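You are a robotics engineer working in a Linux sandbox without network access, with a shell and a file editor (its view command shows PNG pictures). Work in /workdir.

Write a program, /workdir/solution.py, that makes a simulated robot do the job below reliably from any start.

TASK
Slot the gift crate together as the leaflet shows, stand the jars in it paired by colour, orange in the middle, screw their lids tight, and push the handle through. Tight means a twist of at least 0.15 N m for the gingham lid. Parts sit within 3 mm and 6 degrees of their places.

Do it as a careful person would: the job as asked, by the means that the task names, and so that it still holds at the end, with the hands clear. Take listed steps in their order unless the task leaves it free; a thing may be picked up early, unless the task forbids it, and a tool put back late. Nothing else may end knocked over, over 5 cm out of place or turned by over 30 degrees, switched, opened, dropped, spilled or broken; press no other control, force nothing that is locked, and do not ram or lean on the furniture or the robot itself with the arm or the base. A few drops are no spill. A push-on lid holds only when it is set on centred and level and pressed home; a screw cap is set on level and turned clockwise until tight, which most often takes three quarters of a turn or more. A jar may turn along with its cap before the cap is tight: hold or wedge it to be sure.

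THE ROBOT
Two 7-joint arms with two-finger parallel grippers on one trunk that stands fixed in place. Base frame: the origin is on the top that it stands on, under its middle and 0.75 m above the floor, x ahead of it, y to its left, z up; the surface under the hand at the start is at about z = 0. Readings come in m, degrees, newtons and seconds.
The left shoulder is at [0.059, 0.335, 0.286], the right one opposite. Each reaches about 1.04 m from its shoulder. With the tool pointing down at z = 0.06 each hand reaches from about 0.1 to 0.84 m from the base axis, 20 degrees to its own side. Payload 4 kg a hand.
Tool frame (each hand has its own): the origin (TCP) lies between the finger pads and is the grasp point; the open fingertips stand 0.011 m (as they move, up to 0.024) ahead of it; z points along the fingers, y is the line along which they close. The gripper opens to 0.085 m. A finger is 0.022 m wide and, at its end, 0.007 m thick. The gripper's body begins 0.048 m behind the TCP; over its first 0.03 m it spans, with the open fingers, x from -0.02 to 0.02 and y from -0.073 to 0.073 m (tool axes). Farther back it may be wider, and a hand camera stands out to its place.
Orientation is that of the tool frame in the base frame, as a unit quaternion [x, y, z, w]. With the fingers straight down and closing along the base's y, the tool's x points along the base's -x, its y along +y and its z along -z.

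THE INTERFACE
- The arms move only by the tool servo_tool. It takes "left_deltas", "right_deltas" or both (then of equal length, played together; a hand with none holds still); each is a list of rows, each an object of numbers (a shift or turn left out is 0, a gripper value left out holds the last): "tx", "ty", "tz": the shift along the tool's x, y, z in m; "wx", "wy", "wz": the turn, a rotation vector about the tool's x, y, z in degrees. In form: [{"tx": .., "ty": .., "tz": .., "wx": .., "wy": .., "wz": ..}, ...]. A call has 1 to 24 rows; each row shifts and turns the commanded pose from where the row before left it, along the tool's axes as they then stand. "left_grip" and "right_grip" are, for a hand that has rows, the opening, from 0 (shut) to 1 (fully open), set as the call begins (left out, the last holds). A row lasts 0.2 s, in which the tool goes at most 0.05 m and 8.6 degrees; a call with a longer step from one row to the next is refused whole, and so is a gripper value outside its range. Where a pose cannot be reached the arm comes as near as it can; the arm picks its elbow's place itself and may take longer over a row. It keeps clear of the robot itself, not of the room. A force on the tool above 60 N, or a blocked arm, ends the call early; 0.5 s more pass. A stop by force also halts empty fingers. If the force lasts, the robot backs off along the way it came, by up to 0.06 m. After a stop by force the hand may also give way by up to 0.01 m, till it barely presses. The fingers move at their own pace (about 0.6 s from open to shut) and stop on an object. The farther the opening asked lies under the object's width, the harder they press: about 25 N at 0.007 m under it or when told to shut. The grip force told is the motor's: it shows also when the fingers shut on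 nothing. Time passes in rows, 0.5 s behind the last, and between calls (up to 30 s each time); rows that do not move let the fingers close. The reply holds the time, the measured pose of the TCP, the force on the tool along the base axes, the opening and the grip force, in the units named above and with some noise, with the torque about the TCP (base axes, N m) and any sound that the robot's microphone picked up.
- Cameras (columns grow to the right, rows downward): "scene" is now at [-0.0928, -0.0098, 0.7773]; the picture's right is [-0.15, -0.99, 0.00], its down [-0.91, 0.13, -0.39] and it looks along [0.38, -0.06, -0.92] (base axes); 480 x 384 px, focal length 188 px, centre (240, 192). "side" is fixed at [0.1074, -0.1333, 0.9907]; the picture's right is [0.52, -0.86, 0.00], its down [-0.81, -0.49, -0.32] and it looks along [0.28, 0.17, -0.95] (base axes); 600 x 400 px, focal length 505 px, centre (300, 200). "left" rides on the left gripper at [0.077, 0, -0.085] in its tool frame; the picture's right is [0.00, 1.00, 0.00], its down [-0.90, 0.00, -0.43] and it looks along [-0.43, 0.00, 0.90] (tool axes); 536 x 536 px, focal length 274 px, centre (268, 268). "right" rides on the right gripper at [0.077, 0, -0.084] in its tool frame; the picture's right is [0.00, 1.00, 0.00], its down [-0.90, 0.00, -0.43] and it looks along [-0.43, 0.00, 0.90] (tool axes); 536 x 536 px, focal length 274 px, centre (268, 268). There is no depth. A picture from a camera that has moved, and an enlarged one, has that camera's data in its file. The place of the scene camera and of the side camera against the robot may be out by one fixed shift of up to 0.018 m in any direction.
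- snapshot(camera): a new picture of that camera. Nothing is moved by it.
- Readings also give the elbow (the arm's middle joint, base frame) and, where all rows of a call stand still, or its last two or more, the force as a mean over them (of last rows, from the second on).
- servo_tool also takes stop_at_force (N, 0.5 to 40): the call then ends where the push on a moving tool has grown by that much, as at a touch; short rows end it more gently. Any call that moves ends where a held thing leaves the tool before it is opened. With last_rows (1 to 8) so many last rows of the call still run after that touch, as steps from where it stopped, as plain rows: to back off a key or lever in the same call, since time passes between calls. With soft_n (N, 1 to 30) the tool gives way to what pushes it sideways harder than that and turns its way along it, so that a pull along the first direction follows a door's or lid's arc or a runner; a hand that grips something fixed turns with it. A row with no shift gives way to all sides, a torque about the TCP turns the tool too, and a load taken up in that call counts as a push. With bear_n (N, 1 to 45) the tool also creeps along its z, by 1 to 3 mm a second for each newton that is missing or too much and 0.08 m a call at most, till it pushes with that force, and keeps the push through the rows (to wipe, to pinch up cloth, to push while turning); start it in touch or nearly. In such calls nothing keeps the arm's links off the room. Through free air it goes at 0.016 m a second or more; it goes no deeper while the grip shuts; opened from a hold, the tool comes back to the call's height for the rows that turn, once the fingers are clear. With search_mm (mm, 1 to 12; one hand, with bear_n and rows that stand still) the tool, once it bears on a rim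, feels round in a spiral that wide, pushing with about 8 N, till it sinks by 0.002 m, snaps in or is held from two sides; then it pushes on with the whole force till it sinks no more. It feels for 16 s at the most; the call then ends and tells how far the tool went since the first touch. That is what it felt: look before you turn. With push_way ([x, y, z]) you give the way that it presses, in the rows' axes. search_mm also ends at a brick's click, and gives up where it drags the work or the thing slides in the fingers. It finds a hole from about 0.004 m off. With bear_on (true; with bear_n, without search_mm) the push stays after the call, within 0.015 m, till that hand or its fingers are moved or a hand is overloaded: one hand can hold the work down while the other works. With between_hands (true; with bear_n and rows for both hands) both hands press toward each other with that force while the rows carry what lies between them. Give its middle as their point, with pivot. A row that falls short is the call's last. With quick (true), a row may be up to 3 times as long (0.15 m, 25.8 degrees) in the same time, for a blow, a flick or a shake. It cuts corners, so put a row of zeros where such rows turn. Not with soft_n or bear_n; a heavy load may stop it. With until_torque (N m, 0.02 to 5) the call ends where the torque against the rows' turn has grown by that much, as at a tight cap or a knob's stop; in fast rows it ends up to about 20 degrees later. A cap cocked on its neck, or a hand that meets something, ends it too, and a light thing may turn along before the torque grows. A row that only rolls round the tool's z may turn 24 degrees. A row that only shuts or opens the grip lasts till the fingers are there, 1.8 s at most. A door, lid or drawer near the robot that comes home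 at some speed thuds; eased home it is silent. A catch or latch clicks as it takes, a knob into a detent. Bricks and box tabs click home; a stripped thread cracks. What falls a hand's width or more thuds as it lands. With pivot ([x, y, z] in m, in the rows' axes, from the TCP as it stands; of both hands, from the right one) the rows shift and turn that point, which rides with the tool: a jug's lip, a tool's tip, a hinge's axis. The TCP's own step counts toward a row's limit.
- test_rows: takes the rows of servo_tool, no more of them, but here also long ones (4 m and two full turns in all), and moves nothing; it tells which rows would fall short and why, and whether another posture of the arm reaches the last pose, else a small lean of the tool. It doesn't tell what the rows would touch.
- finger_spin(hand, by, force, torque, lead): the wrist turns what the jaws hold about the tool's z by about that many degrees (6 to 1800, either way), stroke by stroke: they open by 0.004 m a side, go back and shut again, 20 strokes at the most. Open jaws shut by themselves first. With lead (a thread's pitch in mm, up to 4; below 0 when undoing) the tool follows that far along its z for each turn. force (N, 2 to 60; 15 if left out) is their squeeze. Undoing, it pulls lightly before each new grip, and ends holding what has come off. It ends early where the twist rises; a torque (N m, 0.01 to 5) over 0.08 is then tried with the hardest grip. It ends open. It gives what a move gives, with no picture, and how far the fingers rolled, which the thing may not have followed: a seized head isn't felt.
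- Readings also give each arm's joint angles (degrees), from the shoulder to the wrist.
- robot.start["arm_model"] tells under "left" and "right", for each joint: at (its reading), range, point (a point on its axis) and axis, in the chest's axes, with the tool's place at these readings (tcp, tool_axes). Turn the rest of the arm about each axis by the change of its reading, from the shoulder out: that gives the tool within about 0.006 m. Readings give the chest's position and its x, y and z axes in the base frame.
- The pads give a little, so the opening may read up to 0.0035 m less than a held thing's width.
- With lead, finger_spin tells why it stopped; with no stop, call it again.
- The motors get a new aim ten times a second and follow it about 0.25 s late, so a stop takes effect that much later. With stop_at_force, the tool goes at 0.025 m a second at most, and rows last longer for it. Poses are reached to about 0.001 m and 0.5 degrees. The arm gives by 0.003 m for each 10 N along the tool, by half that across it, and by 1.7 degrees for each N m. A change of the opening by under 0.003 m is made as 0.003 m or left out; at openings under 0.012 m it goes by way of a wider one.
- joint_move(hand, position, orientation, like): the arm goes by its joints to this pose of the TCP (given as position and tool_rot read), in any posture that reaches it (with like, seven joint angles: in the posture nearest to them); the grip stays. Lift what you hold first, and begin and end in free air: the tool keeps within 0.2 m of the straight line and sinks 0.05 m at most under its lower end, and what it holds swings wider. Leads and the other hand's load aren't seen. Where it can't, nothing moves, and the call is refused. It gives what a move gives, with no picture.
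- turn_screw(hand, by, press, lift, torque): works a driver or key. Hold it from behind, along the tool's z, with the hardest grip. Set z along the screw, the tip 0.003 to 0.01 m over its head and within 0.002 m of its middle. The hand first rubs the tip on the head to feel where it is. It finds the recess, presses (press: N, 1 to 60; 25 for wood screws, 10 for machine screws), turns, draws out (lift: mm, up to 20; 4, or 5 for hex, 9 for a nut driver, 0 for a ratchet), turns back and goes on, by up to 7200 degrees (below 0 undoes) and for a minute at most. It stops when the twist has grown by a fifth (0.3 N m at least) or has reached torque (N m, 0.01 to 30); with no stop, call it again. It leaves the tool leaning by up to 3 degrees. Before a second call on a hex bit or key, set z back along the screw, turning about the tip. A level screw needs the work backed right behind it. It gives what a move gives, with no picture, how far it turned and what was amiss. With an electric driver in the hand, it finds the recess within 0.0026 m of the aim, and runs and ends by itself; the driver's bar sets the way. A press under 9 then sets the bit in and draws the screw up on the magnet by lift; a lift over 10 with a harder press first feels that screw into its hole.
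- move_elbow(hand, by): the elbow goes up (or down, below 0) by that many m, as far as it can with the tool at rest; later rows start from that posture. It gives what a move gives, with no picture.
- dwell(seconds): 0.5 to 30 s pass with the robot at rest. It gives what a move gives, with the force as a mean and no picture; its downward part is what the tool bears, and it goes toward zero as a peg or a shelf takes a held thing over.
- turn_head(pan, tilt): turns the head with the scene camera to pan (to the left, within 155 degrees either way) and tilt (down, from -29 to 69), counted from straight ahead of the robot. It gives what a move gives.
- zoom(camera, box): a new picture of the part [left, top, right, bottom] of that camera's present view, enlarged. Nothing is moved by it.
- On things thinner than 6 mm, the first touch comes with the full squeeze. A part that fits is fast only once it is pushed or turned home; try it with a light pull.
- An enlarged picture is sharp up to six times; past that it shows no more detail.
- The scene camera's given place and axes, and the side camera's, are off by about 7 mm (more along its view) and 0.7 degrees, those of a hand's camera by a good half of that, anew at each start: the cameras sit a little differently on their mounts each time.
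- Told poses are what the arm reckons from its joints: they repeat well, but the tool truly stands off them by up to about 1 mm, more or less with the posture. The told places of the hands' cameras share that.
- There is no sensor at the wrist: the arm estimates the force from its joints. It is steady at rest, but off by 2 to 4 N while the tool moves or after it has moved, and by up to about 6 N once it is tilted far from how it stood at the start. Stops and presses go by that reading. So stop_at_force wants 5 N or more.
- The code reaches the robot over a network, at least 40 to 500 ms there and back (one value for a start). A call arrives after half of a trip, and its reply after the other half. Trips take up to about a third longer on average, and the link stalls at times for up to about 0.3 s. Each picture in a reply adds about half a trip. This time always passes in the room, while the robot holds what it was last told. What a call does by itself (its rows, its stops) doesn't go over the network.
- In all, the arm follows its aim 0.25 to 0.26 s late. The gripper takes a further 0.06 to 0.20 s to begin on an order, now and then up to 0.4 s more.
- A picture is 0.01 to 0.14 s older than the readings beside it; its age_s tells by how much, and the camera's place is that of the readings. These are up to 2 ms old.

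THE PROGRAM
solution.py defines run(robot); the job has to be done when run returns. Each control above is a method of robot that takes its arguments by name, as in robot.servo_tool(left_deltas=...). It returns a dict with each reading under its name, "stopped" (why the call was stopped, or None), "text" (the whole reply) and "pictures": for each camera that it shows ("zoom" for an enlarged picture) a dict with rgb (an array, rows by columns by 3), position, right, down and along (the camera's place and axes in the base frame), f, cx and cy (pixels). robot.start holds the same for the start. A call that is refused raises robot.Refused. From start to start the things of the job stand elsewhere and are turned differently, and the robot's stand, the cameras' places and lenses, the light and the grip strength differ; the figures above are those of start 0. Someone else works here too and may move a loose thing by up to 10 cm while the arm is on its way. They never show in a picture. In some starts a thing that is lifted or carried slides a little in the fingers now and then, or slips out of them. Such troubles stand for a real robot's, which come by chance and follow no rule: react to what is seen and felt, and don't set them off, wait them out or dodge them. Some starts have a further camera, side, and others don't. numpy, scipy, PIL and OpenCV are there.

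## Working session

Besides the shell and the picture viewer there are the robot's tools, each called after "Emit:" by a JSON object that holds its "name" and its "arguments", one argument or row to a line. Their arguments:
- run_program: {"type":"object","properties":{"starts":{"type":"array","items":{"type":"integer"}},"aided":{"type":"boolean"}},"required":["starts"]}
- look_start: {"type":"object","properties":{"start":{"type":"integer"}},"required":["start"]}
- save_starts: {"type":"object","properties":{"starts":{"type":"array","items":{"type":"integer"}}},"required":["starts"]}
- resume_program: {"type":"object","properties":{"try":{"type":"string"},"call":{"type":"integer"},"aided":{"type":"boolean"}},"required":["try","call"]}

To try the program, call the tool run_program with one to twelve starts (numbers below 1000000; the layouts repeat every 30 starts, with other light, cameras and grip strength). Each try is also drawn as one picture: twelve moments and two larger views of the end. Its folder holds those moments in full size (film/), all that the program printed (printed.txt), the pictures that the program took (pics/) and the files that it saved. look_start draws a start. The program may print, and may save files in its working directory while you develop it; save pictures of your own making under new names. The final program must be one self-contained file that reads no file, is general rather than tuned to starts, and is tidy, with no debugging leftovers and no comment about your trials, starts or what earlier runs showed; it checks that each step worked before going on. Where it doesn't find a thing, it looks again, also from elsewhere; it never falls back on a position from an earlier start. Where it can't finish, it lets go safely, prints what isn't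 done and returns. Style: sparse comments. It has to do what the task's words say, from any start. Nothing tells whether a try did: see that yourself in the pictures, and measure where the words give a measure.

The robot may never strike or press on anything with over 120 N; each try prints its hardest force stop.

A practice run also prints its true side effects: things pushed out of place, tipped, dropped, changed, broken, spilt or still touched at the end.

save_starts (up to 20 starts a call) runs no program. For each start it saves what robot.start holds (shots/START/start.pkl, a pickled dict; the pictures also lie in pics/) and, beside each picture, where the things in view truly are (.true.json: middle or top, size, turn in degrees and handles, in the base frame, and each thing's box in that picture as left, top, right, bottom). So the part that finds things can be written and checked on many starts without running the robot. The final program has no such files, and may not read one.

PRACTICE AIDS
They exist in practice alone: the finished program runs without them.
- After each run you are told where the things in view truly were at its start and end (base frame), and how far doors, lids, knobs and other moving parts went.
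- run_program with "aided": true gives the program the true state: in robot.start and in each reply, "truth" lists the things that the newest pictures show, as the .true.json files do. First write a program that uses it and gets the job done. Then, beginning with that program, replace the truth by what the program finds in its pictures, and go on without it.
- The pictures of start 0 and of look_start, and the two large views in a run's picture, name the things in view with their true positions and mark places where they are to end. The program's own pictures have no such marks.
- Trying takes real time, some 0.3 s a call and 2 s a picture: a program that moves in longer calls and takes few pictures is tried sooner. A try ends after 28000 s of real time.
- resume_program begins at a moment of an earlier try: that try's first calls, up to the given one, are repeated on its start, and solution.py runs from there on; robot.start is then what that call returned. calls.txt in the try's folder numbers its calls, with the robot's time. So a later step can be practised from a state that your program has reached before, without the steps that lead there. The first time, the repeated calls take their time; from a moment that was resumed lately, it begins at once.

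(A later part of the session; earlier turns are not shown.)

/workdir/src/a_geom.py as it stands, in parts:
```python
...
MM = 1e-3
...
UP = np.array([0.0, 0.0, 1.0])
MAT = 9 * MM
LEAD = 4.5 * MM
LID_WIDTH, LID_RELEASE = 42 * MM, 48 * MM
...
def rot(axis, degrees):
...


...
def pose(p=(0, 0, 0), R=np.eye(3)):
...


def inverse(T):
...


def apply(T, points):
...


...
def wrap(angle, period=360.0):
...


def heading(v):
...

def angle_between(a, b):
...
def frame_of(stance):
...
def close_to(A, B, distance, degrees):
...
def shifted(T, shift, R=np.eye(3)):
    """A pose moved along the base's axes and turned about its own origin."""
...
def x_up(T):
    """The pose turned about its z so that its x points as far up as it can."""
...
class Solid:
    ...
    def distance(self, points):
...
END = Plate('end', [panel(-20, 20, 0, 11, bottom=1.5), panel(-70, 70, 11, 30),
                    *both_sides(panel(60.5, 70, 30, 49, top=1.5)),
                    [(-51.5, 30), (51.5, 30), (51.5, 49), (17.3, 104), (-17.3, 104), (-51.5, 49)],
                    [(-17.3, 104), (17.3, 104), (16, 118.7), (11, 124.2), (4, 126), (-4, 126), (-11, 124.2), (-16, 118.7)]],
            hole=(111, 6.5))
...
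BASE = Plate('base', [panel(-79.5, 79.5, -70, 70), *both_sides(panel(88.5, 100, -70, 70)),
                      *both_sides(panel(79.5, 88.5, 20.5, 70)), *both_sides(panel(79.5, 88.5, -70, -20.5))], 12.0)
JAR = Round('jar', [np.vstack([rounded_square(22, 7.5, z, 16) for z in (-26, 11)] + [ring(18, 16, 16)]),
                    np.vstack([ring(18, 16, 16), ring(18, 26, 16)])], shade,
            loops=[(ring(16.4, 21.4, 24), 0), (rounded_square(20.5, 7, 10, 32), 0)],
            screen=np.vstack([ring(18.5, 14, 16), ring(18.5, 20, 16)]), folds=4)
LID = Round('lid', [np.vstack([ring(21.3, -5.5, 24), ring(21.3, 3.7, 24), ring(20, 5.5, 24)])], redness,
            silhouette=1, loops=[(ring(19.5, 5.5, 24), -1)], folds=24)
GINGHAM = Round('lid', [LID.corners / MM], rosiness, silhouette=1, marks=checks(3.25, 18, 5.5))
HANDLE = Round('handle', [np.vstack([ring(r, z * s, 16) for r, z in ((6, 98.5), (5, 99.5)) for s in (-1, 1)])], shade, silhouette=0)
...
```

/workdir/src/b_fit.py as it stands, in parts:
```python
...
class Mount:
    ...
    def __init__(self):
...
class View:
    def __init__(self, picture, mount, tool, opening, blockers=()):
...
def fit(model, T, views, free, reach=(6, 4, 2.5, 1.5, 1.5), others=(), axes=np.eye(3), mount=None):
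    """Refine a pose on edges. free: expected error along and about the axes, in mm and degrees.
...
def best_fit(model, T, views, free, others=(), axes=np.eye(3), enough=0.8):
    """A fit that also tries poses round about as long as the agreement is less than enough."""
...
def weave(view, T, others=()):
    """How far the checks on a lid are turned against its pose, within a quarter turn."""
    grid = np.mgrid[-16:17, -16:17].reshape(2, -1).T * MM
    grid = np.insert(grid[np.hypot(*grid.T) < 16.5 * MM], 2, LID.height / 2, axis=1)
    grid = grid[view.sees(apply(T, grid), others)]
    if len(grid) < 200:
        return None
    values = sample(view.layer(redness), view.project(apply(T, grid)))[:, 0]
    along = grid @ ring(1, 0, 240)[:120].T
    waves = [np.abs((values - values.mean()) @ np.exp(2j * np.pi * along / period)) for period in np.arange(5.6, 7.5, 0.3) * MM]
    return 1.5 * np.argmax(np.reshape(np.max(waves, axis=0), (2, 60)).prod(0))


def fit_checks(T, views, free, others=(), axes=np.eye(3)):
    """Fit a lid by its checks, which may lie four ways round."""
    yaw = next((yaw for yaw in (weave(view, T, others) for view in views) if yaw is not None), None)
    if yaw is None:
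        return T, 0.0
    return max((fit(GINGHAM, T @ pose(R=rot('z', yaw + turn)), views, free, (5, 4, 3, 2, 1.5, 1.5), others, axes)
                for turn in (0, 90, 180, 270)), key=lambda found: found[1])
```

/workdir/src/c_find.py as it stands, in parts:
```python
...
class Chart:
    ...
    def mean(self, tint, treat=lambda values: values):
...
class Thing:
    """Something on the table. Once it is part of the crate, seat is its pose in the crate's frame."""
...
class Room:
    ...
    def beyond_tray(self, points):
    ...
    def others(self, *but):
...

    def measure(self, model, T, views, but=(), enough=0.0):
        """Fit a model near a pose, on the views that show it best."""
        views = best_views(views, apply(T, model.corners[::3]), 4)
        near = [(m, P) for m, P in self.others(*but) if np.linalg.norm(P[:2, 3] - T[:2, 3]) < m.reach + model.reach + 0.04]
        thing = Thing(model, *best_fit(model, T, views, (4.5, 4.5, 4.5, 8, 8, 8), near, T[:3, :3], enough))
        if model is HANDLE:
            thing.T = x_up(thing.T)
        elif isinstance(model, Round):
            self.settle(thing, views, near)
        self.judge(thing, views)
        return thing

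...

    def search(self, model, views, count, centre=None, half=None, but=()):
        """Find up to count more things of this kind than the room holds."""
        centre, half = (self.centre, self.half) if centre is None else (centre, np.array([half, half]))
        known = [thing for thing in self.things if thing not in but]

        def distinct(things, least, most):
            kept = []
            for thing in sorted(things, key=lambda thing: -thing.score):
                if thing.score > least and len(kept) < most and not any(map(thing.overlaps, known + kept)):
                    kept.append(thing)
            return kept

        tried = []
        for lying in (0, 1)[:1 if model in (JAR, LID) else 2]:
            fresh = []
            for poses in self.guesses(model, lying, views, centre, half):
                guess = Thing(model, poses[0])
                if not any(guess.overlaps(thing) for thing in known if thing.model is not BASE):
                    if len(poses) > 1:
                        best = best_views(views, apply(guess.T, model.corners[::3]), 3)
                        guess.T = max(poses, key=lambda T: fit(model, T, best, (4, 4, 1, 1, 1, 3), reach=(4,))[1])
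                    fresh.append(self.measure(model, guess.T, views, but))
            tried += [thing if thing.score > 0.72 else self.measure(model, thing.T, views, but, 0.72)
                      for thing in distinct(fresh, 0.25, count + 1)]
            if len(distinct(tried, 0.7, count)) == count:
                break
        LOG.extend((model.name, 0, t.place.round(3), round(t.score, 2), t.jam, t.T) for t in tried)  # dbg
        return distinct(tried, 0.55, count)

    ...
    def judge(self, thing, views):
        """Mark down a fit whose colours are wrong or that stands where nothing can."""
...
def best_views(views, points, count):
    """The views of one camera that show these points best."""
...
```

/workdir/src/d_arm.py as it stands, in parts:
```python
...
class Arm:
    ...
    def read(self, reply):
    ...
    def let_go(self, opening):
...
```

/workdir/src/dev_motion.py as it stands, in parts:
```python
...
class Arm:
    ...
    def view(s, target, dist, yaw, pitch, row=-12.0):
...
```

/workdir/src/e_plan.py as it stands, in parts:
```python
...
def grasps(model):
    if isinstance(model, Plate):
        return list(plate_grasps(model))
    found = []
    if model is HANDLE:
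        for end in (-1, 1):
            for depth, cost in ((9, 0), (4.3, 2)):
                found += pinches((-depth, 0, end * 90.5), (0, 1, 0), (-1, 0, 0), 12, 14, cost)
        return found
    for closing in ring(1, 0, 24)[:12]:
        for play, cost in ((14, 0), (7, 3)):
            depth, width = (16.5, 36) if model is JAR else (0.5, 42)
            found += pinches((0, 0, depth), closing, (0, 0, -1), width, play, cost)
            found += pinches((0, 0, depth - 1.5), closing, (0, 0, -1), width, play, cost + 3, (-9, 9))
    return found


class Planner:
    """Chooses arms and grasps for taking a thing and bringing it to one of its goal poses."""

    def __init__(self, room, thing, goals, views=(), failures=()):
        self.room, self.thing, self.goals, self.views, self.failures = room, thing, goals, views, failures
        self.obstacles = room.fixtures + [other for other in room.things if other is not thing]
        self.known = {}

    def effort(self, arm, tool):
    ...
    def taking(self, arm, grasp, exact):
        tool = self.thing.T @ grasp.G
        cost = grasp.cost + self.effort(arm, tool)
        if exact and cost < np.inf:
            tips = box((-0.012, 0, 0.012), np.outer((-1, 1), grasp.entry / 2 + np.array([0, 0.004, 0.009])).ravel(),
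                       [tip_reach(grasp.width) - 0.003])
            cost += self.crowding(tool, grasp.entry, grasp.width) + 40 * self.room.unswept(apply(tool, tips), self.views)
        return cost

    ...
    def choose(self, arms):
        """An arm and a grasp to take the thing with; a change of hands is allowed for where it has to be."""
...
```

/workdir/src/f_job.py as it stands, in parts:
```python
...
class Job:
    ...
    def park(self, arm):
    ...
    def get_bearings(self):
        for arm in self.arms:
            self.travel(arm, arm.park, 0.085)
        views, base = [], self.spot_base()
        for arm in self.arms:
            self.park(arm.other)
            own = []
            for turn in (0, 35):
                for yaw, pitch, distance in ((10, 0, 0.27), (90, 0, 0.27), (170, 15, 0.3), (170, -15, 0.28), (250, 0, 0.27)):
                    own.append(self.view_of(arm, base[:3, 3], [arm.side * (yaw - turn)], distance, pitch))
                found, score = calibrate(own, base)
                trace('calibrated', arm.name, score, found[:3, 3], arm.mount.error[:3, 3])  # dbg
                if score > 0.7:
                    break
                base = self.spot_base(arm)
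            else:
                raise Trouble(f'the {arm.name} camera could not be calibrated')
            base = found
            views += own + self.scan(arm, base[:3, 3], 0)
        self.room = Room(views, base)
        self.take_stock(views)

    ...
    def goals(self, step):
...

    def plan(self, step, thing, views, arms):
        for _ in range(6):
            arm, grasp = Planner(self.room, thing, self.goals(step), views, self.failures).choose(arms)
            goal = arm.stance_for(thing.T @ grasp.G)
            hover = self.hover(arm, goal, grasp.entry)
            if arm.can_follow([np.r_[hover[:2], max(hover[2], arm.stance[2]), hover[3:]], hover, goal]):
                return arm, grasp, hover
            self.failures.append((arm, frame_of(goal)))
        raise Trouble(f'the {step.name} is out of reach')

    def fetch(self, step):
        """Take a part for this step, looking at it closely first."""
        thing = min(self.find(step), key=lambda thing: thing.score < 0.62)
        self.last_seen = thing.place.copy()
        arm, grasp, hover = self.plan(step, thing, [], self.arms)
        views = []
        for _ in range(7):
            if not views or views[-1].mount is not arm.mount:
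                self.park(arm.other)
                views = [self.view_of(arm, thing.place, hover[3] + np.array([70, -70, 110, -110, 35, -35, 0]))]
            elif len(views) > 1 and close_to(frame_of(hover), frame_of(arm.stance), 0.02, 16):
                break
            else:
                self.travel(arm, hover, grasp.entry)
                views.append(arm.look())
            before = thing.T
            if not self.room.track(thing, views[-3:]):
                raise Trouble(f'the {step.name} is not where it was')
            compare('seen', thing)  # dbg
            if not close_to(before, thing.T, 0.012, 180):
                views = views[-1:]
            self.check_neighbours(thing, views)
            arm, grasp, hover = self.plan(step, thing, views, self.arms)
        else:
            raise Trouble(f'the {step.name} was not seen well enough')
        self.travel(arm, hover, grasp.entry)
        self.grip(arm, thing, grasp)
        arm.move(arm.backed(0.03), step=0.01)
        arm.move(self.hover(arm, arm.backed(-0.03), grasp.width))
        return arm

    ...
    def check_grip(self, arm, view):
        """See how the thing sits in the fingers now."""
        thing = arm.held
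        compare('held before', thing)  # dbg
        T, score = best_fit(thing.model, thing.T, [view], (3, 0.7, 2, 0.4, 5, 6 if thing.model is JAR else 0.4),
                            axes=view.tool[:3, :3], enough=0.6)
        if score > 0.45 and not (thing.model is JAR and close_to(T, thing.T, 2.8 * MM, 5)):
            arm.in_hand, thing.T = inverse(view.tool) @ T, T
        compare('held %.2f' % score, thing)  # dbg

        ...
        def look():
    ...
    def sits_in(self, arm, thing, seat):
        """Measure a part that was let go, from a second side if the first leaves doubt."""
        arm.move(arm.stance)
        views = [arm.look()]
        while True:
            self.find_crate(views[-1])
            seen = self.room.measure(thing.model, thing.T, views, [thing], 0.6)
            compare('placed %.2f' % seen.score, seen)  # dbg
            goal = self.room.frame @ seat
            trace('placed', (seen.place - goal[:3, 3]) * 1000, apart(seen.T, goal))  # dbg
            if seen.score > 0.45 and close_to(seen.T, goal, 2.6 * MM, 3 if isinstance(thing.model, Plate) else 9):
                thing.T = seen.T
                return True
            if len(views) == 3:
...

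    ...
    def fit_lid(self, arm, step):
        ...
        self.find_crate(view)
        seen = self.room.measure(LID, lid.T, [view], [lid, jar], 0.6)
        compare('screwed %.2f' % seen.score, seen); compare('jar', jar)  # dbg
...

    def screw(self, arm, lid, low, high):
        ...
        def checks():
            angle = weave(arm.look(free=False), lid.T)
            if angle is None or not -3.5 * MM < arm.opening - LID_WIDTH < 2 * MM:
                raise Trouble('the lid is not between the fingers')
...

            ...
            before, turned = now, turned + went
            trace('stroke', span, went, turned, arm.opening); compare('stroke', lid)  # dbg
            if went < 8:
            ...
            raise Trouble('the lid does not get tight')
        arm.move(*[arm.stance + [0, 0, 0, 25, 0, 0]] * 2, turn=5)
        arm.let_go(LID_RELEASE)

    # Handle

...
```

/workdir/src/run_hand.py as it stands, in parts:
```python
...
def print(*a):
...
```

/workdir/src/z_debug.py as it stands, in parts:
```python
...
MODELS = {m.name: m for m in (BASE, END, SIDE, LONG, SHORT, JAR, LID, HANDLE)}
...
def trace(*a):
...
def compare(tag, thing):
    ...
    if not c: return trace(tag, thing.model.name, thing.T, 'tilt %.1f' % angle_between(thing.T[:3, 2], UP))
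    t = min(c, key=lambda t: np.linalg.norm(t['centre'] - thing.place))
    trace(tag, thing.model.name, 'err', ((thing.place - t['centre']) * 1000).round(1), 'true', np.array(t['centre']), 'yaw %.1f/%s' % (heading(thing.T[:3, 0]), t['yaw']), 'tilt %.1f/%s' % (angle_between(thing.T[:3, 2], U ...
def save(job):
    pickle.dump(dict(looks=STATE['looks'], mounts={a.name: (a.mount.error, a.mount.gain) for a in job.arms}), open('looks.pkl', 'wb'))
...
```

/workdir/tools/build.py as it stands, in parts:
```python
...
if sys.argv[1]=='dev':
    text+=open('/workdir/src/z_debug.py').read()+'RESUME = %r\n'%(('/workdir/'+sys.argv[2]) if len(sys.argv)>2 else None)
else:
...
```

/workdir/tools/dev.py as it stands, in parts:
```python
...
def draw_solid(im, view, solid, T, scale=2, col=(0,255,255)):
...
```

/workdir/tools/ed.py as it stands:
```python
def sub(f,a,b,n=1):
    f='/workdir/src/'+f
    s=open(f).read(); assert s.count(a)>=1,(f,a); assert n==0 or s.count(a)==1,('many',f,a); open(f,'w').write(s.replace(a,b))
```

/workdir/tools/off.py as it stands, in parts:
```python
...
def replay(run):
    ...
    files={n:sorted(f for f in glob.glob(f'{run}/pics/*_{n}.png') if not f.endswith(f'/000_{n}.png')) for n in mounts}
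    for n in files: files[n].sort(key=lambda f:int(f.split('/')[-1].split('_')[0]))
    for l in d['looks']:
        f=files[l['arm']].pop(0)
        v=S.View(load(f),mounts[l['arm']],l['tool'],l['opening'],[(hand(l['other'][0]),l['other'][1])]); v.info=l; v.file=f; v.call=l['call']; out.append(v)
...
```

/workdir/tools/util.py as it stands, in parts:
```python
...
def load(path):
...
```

```bash
cd /workdir; python3 - <<'E'
import sys; sys.path.insert(0,'tools')
from ed import sub
sub('b_fit.py','''def fit_checks(T, views, free, others=(), axes=np.eye(3)):
    """Fit a lid by its checks, which may lie four ways round."""''','''def fit_checks(T, views, free, others=(), axes=np.eye(3), turns=(0, 90, 180, 270)):
    """Fit a lid by its checks, which may lie four ways round unless its turn is known."""''')
sub('b_fit.py',"for turn in (0, 90, 180, 270)), key","for turn in turns), key")
sub('b_fit.py',"return 1.5 * np.argmax(np.reshape(np.max(waves, axis=0), (2, 60)).prod(0))","return wrap(1.5 * np.argmax(np.reshape(np.max(waves, axis=0), (2, 60)).prod(0)), 90)")
s=open('src/c_find.py').read()
a=s.index('    def measure('); b=s.index('    def search(')
open('src/c_find.py','w').write(s[:a]+'''    def nearby(self, model, T, but):
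        return [(m, P) for m, P in self.others(*but) if np.linalg.norm(P[:2, 3] - T[:2, 3]) < m.reach + model.reach + 0.04]

    def measure(self, model, T, views, but=(), enough=0.0):
        """Fit a model near a pose, on the views that show it best."""
        views, near = best_views(views, apply(T, model.corners[::3]), 4), self.nearby(model, T, but)
        thing = Thing(model, *best_fit(model, T, views, (4.5, 4.5, 4.5, 8, 8, 8), near, T[:3, :3], enough))
        if model is LID and thing.score > 0.25:
            thing.T, thing.score = fit_checks(thing.T, views, (3, 3, 4, 10, 10, 3), near)
        if model is HANDLE:
            thing.T = x_up(thing.T)
        elif isinstance(model, Round):
            self.settle(thing, views, near)
        self.judge(thing, views)
        return thing

    def measure_lid(self, lid, views):
        """Measure a lid whose pose, with its turn, is nearly known."""
        return Thing(LID, *fit_checks(lid.T, views, (2, 2, 2.5, 6, 6, 3), self.nearby(LID, lid.T, [lid]), turns=[0]))

    def settle(self, thing, views, near):
        """Stand a jar or lid level on what is under it, if the pictures agree."""
        on_base = BASE.distance(apply(inverse(self.things[0].T), [[*thing.place[:2], MAT + 6 * MM]]))[0] < 0
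        z = MAT * (self.beyond_tray(thing.place) < 0) + BASE.thickness * on_base + thing.model.height / 2
        if abs(thing.place[2] - z) < 0.008 and angle_between(thing.T[:3, 2], UP) < 8 and thing.score > 0.4:
            eye = np.mean([view.eye for view in views], axis=0)
            place = eye + (thing.place - eye) * (z - eye[2]) / (thing.place[2] - eye[2])
            T, score = fit(GINGHAM if thing.model is LID else JAR, pose(place, rot('z', heading(thing.T[:3, 0]))), views,
                           (3, 3, 0, 0, 0, 6), (3, 2, 1.5, 1.5), near)
            if score > thing.score - 0.25:
                thing.T, thing.score = T, max(score, thing.score)

'''+s[b:])
sub('e_plan.py',"cost + 3, (-9, 9))","cost + 6, (-9, 9))")
sub('e_plan.py',"def __init__(self, room, thing, goals, views=(), failures=()):","def __init__(self, room, thing, goals, views=(), failures=(), before=None):")
sub('e_plan.py',"        self.known = {}\n","        self.before, self.known = before, {}\n")
sub('e_plan.py','''        cost = grasp.cost + self.effort(arm, tool)
        if exact''','''        cost = grasp.cost + self.effort(arm, tool)
        if self.before:
            cost += 6 * (arm is not self.before[0]) + 2 * (not close_to(tool, self.before[1], 1, 9))
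        if exact''')
sub('f_job.py','''    def plan(self, step, thing, views, arms):
        for _ in range(6):
            arm, grasp = Planner(self.room, thing, self.goals(step), views, self.failures).choose(arms)
''','''    def plan(self, step, thing, views=(), before=None):
        for _ in range(6):
            arm, grasp = Planner(self.room, thing, self.goals(step), views, self.failures, before).choose(self.arms)
            self.park(arm.other)
''')
sub('f_job.py',"self.plan(step, thing, [], self.arms)","self.plan(step, thing)")
sub('f_job.py','''                self.park(arm.other)
                views = [self.view_of''','''                views = [self.view_of''')
sub('f_job.py',"self.plan(step, thing, views, self.arms)","self.plan(step, thing, views, (arm, frame_of(hover)))")
sub('f_job.py','''        T, score = best_fit(thing.model, thing.T, [view], (3, 0.7, 2, 0.4, 5, 6 if thing.model is JAR else 0.4),
                            axes=view.tool[:3, :3], enough=0.6)
''','''        free, axes = (3, 0.7, 2, 0.4, 5, 6 if thing.model in (JAR, LID) else 0.4), view.tool[:3, :3]
        if thing.model is LID:
            T, score = fit_checks(thing.T, [view], free, axes=axes, turns=[0])
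        else:
            T, score = best_fit(thing.model, thing.T, [view], free, axes=axes, enough=0.6)
''')
sub('f_job.py','''            seen = self.room.measure(thing.model, thing.T, views, [thing], 0.6)
            compare('placed''','''            seen = self.room.measure_lid(thing, views) if thing.model is LID else self.room.measure(thing.model, thing.T, views, [thing], 0.6)
            compare('placed''')
sub('f_job.py',"close_to(seen.T, goal, 2.6 * MM, 3 if isinstance(thing.model, Plate) else 9)","close_to(seen.T, goal, *{JAR: (3.5 * MM, 10), LID: (4.5 * MM, 12)}.get(thing.model, (2.8 * MM, 3)))")
sub('f_job.py',"seen = self.room.measure(LID, lid.T, [view], [lid, jar], 0.6)","seen = self.room.measure_lid(lid, [view])")
sub('f_job.py',"            trace('stroke', span","            lid.T = shifted(lid.T, -UP * LEAD * went / 360, rot('z', -went))\n            trace('stroke', span")
sub('f_job.py','''            angle = weave(arm.look(free=False), lid.T)
''','''            angle = weave(arm.look(free=False), pose(lid.place), self.room.nearby(LID, lid.T, [lid]))
''')
sub('f_job.py','''* 2, turn=5)
        arm.let_go(LID_RELEASE)
''','''* 2, turn=5)
        lid.T = shifted(lid.T, 0, rot('z', 25))
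        arm.let_go(LID_RELEASE)
''')
sub('z_debug.py',"    t = min(c, key=lambda t: np.linalg.norm(t['centre'] - thing.place))\n","    t = min(c, key=lambda t: np.linalg.norm(t['centre'] - thing.place))\n    if np.linalg.norm(t['centre'] - thing.place) > 0.03: return trace(tag, thing.model.name, thing.T, 'tilt %.1f' % angle_between(thing.T[:3, 2], UP))\n")
E
python3 tools/build.py dev runs/018_start4/state13.pkl; python3 -c "
import pickle; print(pickle.load(open('runs/018_start4/state13.pkl','rb'))['calls'])"; head -3 runs/018_start4/calls.txt; grep -c . runs/018_start4/calls.txt
```

```text
1844 lines
369
1 3.9 s servo_tool
2 7.9 s servo_tool
3 12.2 s servo_tool
718
```

Emit:
{"name": "resume_program", "arguments": {
  "try": "runs/018_start4",
  "call": 369,
  "aided": true
}}

```text
start 4: the program ran to its end; ended at 954 s after 142 calls; force stops 0; side effects: none; picture: runs/019_start4/film.png
truly, at the start (base frame, m): crate end middle [0.348, 0.22, 0.072], turned -90.0 degrees; crate side middle [0.515, 0.27, 0.028], turned -90.0 degrees; short divider middle [0.455, 0.07, 0.024], turned -90.0 degrees; crate end middle [0.292, 0.22, 0.072], turned -90.0 degrees; crate side middle [0.463, 0.27, 0.028], turned -90.0 degrees; short divider middle [0.455, -0.07, 0.024], turned -90.0 degrees; long divider middle [0.408, 0.27, 0.024], turned -90.0 degrees; little cherry jam jar middle [0.513, -0.17, 0.035], turned -90.0 degrees; little cherry jam jar middle [0.437, -0.25, 0.035], turned -90.0 degrees; little apricot jam jar middle [0.533, -0.238, 0.035], turned -67.0 degrees; little apricot jam jar middle [0.437, -0.33, 0.035], turned -90.0 degrees; little grape jam jar middle [0.513, -0.33, 0.035], turned -90.0 degrees; little grape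 jam jar middle [0.437, -0.17, 0.035], turned -90.0 degrees; crate handle middle [0.515, 0.0, 0.023], turned 0.0 degrees; gingham lid middle [0.36, -0.155, 0.015], turned -143.0 degrees; gingham lid middle [0.196, -0.176, 0.006], turned 12.0 degrees
truly, at the end (base frame, m): crate end middle [0.341, -0.085, 0.073], turned -180.0 degrees; crate side middle [0.284, -0.001, 0.04], turned -90.0 degrees; short divider middle [0.34, 0.027, 0.036], turned 0.0 degrees; crate end middle [0.34, 0.083, 0.073], turned -180.0 degrees; crate side middle [0.397, -0.001, 0.04], turned -90.0 degrees; short divider middle [0.341, -0.029, 0.036], turned -179.0 degrees; long divider middle [0.34, 0.0, 0.036], turned 90.0 degrees; little cherry jam jar middle [0.38, -0.307, 0.031], turned 130.0 degrees; little cherry jam jar middle [0.313, 0.055, 0.047], turned -91.0 degrees; little apricot jam jar middle [0.369, 0.0, 0.047], turned -89.0 degrees; little apricot jam jar middle [0.313, 0.0, 0.047], turned -180.0 degrees; little grape jam jar middle [0.368, -0.057, 0.047], turned -1.0 degrees; little grape jam jar middle [0.313, -0.056, 0.047], turned 90.0 degrees; crate handle middle [0.515, 0.0, 0.023], turned 0.0 degrees; gingham lid middle [0.398, -0.326, 0.031], turned -136.0 degrees; gingham lid middle [0.196, -0.176, 0.006], turned 12.0 degrees
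lid on a cherry jar: the lid is not between the fingers
lid on a cherry jar: the lid on a cherry jar is not where it was
lid on a cherry jar: the lid on a cherry jar is not in its place
lid on a cherry jar: the lid on a cherry jar is not where it was
lid on a cherry jar: the lid on a cherry jar is not in its place
lid on a cherry jar: the lid on a cherry jar is not where it was
lid on a cherry jar: the lid on a cherry jar is not in its place
Stopped: the lid on a cherry jar would not go in
Not done: lid on a cherry jar, lid on a cherry jar, lid on a apricot jar, lid on a apricot jar, lid on a grape jar, lid on a grape jar, handle
```

```bash
cd /workdir; grep -v "held before" runs/019_start4/log.txt | cut -c1-150 | head -50
```

```text
369 0 === step 13 lid on a cherry jar real 115
369 0 plan lid 43.94 (right [   0.3606   -0.1544    0.0375 -119.1011    0.        0.    ] 0.056)
372 696 seen lid err [ 0.1  0.5 -0.5] true [ 0.36  -0.155  0.015] yaw -53.1/-143.0 tilt 0.0/0
372 696 plan lid 3.937 (right [   0.3601   -0.1545    0.0375 -113.1145    0.        0.    ] 0.056)
375 700 seen lid err [ 0.1  0.6 -0.5] true [ 0.36  -0.155  0.015] yaw -53.1/-143.0 tilt 0.0/0
375 700 plan lid 3.937 (right [   0.3601   -0.1544    0.0375 -113.0892    0.        0.    ] 0.056)
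379 711 grip lid 0.042 0.042
384 718 held 0.84 lid err [-0.6  0.8  0.2] true [0.369 0.046 0.148] yaw -15.1/-105.0 tilt 0.2/0
384 718 crate 0.8764 [340.9  -0.1   0.9] y0.35
387 722 held 0.81 lid err [-0.7  1.   0.4] true [0.369 0.044 0.109] yaw -14.6/-105.0 tilt 0.7/0
387 722 crate 0.8276 [340.6   0.2   0.6] y0.34
389 727   .. stopped in row 10 (right hand): the force on the tool changed by as much as was asked; the commanded pose now lies on the row's line, as 
389 727 lowered 0 0 -0.0009341
389 727 lowered lid err [-0.2  1.1 -0.1] true [0.369 0.055 0.073] yaw -14.6/-105.0 tilt 0.6/0
393 731 crate 0.8816 [340.9   0.1   0.7] y0.37
393 731 placed 0.78 lid err [ 0.3  0.6 -0.8] true [0.369 0.055 0.073] yaw -14.6/-105.0 tilt 0.2/0
393 731 placed [ 0.6254 -0.9292 -1.7188] (0.002052 0.1989)
393 731 spans ((-258 -231) (-99 -51))
397 739 TROUBLE the lid is not between the fingers
399 743 plan lid 12.93 (left [  0.3693   0.0557   0.0952 105.4309   0.2197   0.0997] 0.049)
403 754 TROUBLE the lid on a cherry jar is not where it was
405 758 plan lid 43.38 (right [   0.3615   -0.2495    0.0375 -123.7016    0.        0.    ] 0.056)
409 767 seen lid [ 361.2 -249.8   14.5] y0.04 tilt 0.0
409 767 plan lid 5.381 (right [  0.3612  -0.2498   0.0375 -74.9577   0.       0.    ] 0.056)
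412 772 seen lid [ 361.3 -249.7   14.5] y0.11 tilt 0.0
412 772 plan lid 3.381 (right [  0.3613  -0.2497   0.0375 -74.8867  -0.      -0.    ] 0.056)
416 782 grip lid 0.0416 0.042
421 789 held 0.83 lid [367.3  47.1 148.8] y0.11 tilt 0.4
421 789 crate 0.8866 [341.   -0.    0.9] y0.35
424 793 held 0.85 lid [368.8  45.7 109.5] y0.55 tilt 0.4
424 793 crate 0.8488 [340.8   0.4   0.9] y0.36
426 798 lowered 0 0 -0.002721
426 798 lowered lid [368.5  56.5  71.4] y0.65 tilt 0.4
430 802 crate 0.8633 [340.7   0.1   0.9] y0.36
430 802 placed 0.12 lid [368.4  56.1  71.7] y1.92 tilt 1.2
430 802 placed [-0.1007 -0.4593 -2.4384] (0.002483 2.218)
432 806 crate 0.8434 [341.   -0.7   0.4] y0.37
432 806 placed 0.22 lid [368.   55.8  71.4] y-0.16 tilt 3.3
432 806 placed [-0.6786  0.6526 -2.6804] (0.002841 3.543)
434 809 crate 0.8867 [341.   -0.    0.8] y0.36
434 809 placed 0.23 lid [368.2  56.8  70.9] y1.41 tilt 5.7
434 809 placed [-0.5501  0.5882 -3.1978] (0.003298 6.073)
434 809 TROUBLE the lid on a cherry jar is not in its place
436 813 plan lid 13.54 (left [  0.3729   0.0484   0.093  121.2182   3.3472  -0.9559] 0.056)
440 824 TROUBLE the lid on a cherry jar is not where it was
442 828 plan lid 36.71 (right [   0.3614   -0.3301    0.0375 -180.0162   -0.        0.    ] 0.056)
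446 836 seen lid [ 361.2 -329.9   14.5] y-0.22 tilt 0.0
446 836 plan lid 5.374 (right [   0.3612   -0.3299    0.0375 -135.2232   -0.       -0.    ] 0.056)
449 840 seen lid [ 361.3 -329.8   14.5] y-0.16 tilt 0.0
449 840 plan lid 3.374 (right [   0.3613   -0.3298    0.0375 -135.1551   -0.        0.    ] 0.056)
```

View /workdir/runs/019_start4/film.png

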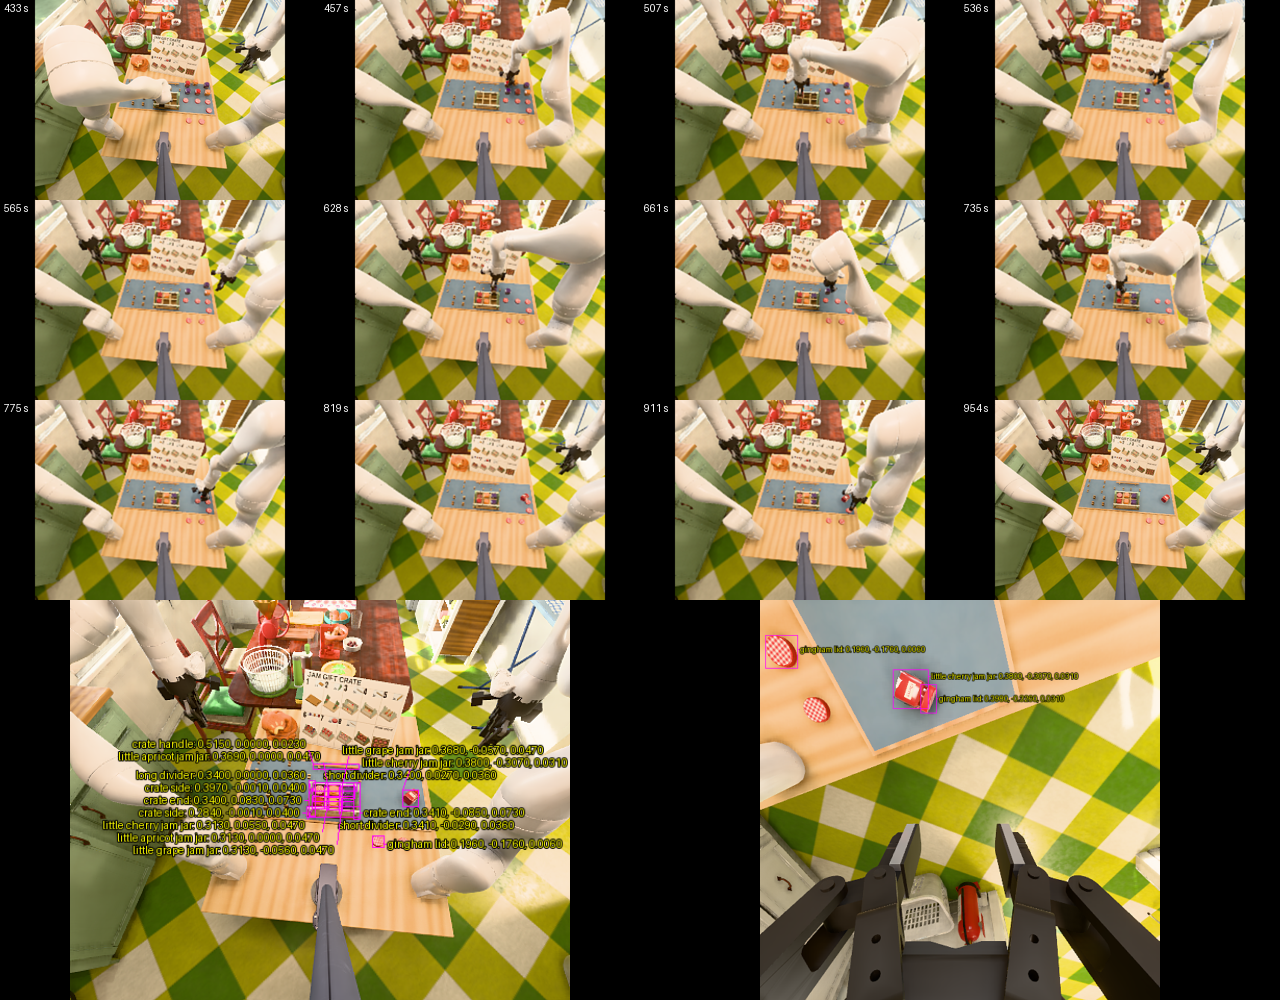

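```bash
cd /workdir; cat > tools/t2.py <<'E'
from off import *
V=replay('runs/019_start4')
v=[v for v in V if v.call==397][0]
print(v.opening)
things=v.info['things']['things']
im=cv2.resize(v.rgb.astype(np.uint8),None,fx=2,fy=2)
for n,T,_,_,seat in things:
    if n=='end': draw_solid(im,v,END,T)
    if n=='lid' and T[2,3]>0.06: L=T; draw_solid(im,v,LID,T)
for n,T,_,_,seat in things:
    if np.linalg.norm(T[:3,3]-L[:3,3])<0.1: print(n,T[:3,3],weave(v,pose(L[:3,3]),[(S.MODELS[n],T)]))
cv2.imwrite('v/m.png',im[200:900,200:900,::-1])
E
python3 tools/t2.py
```

```text
0.0416
base [0.3409 0.0002 0.0157] -15.0
end [0.3402 0.0846 0.0732] -15.0
side [0.3968 0.0007 0.0408] -15.0
long divider [0.3408 0.0003 0.0367] -15.0
short divider [ 0.341  -0.0277  0.0369] -15.0
short divider [0.3407 0.0283 0.0365] -15.0
jar [0.3687 0.0564 0.047 ] -15.0
jar [0.3124 0.0566 0.0465] -15.0
jar [0.3687 0.0011 0.047 ] -15.0
jar [0.3132 0.0009 0.0472] -15.0
lid [0.3693 0.0556 0.0722] -15.0
```

View /workdir/v/m.png

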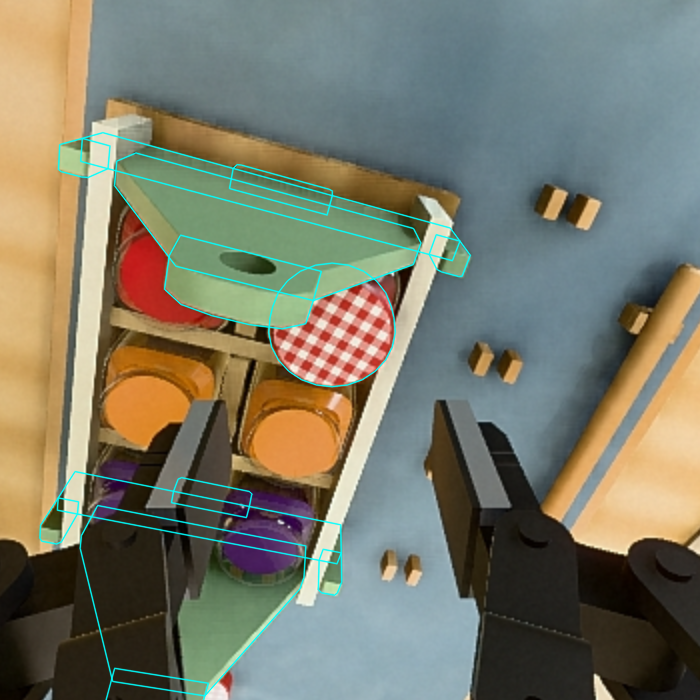

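```bash
cd /workdir; python3 - <<'E'
s=open('tools/off.py').read()
s=s.replace("    for l in d['looks']:","    for n in files:\n        k=sum(l['arm']==n for l in d['looks']); files[n]=files[n][len(files[n])-k:] if 'end real' in open(run+'/log.txt').read() else files[n]\n    for l in d['looks']:")
open('tools/off.py','w').write(s)
E
python3 tools/t2.py
```

```text
0.0416
base [0.3409 0.0002 0.0157] 43.5
end [0.3402 0.0846 0.0732] None
side [0.3968 0.0007 0.0408] 43.5
long divider [0.3408 0.0003 0.0367] 43.5
short divider [ 0.341  -0.0277  0.0369] 43.5
short divider [0.3407 0.0283 0.0365] 43.5
jar [0.3687 0.0564 0.047 ] 43.5
jar [0.3124 0.0566 0.0465] 43.5
jar [0.3687 0.0011 0.047 ] 43.5
jar [0.3132 0.0009 0.0472] 43.5
lid [0.3693 0.0556 0.0722] 43.5
```

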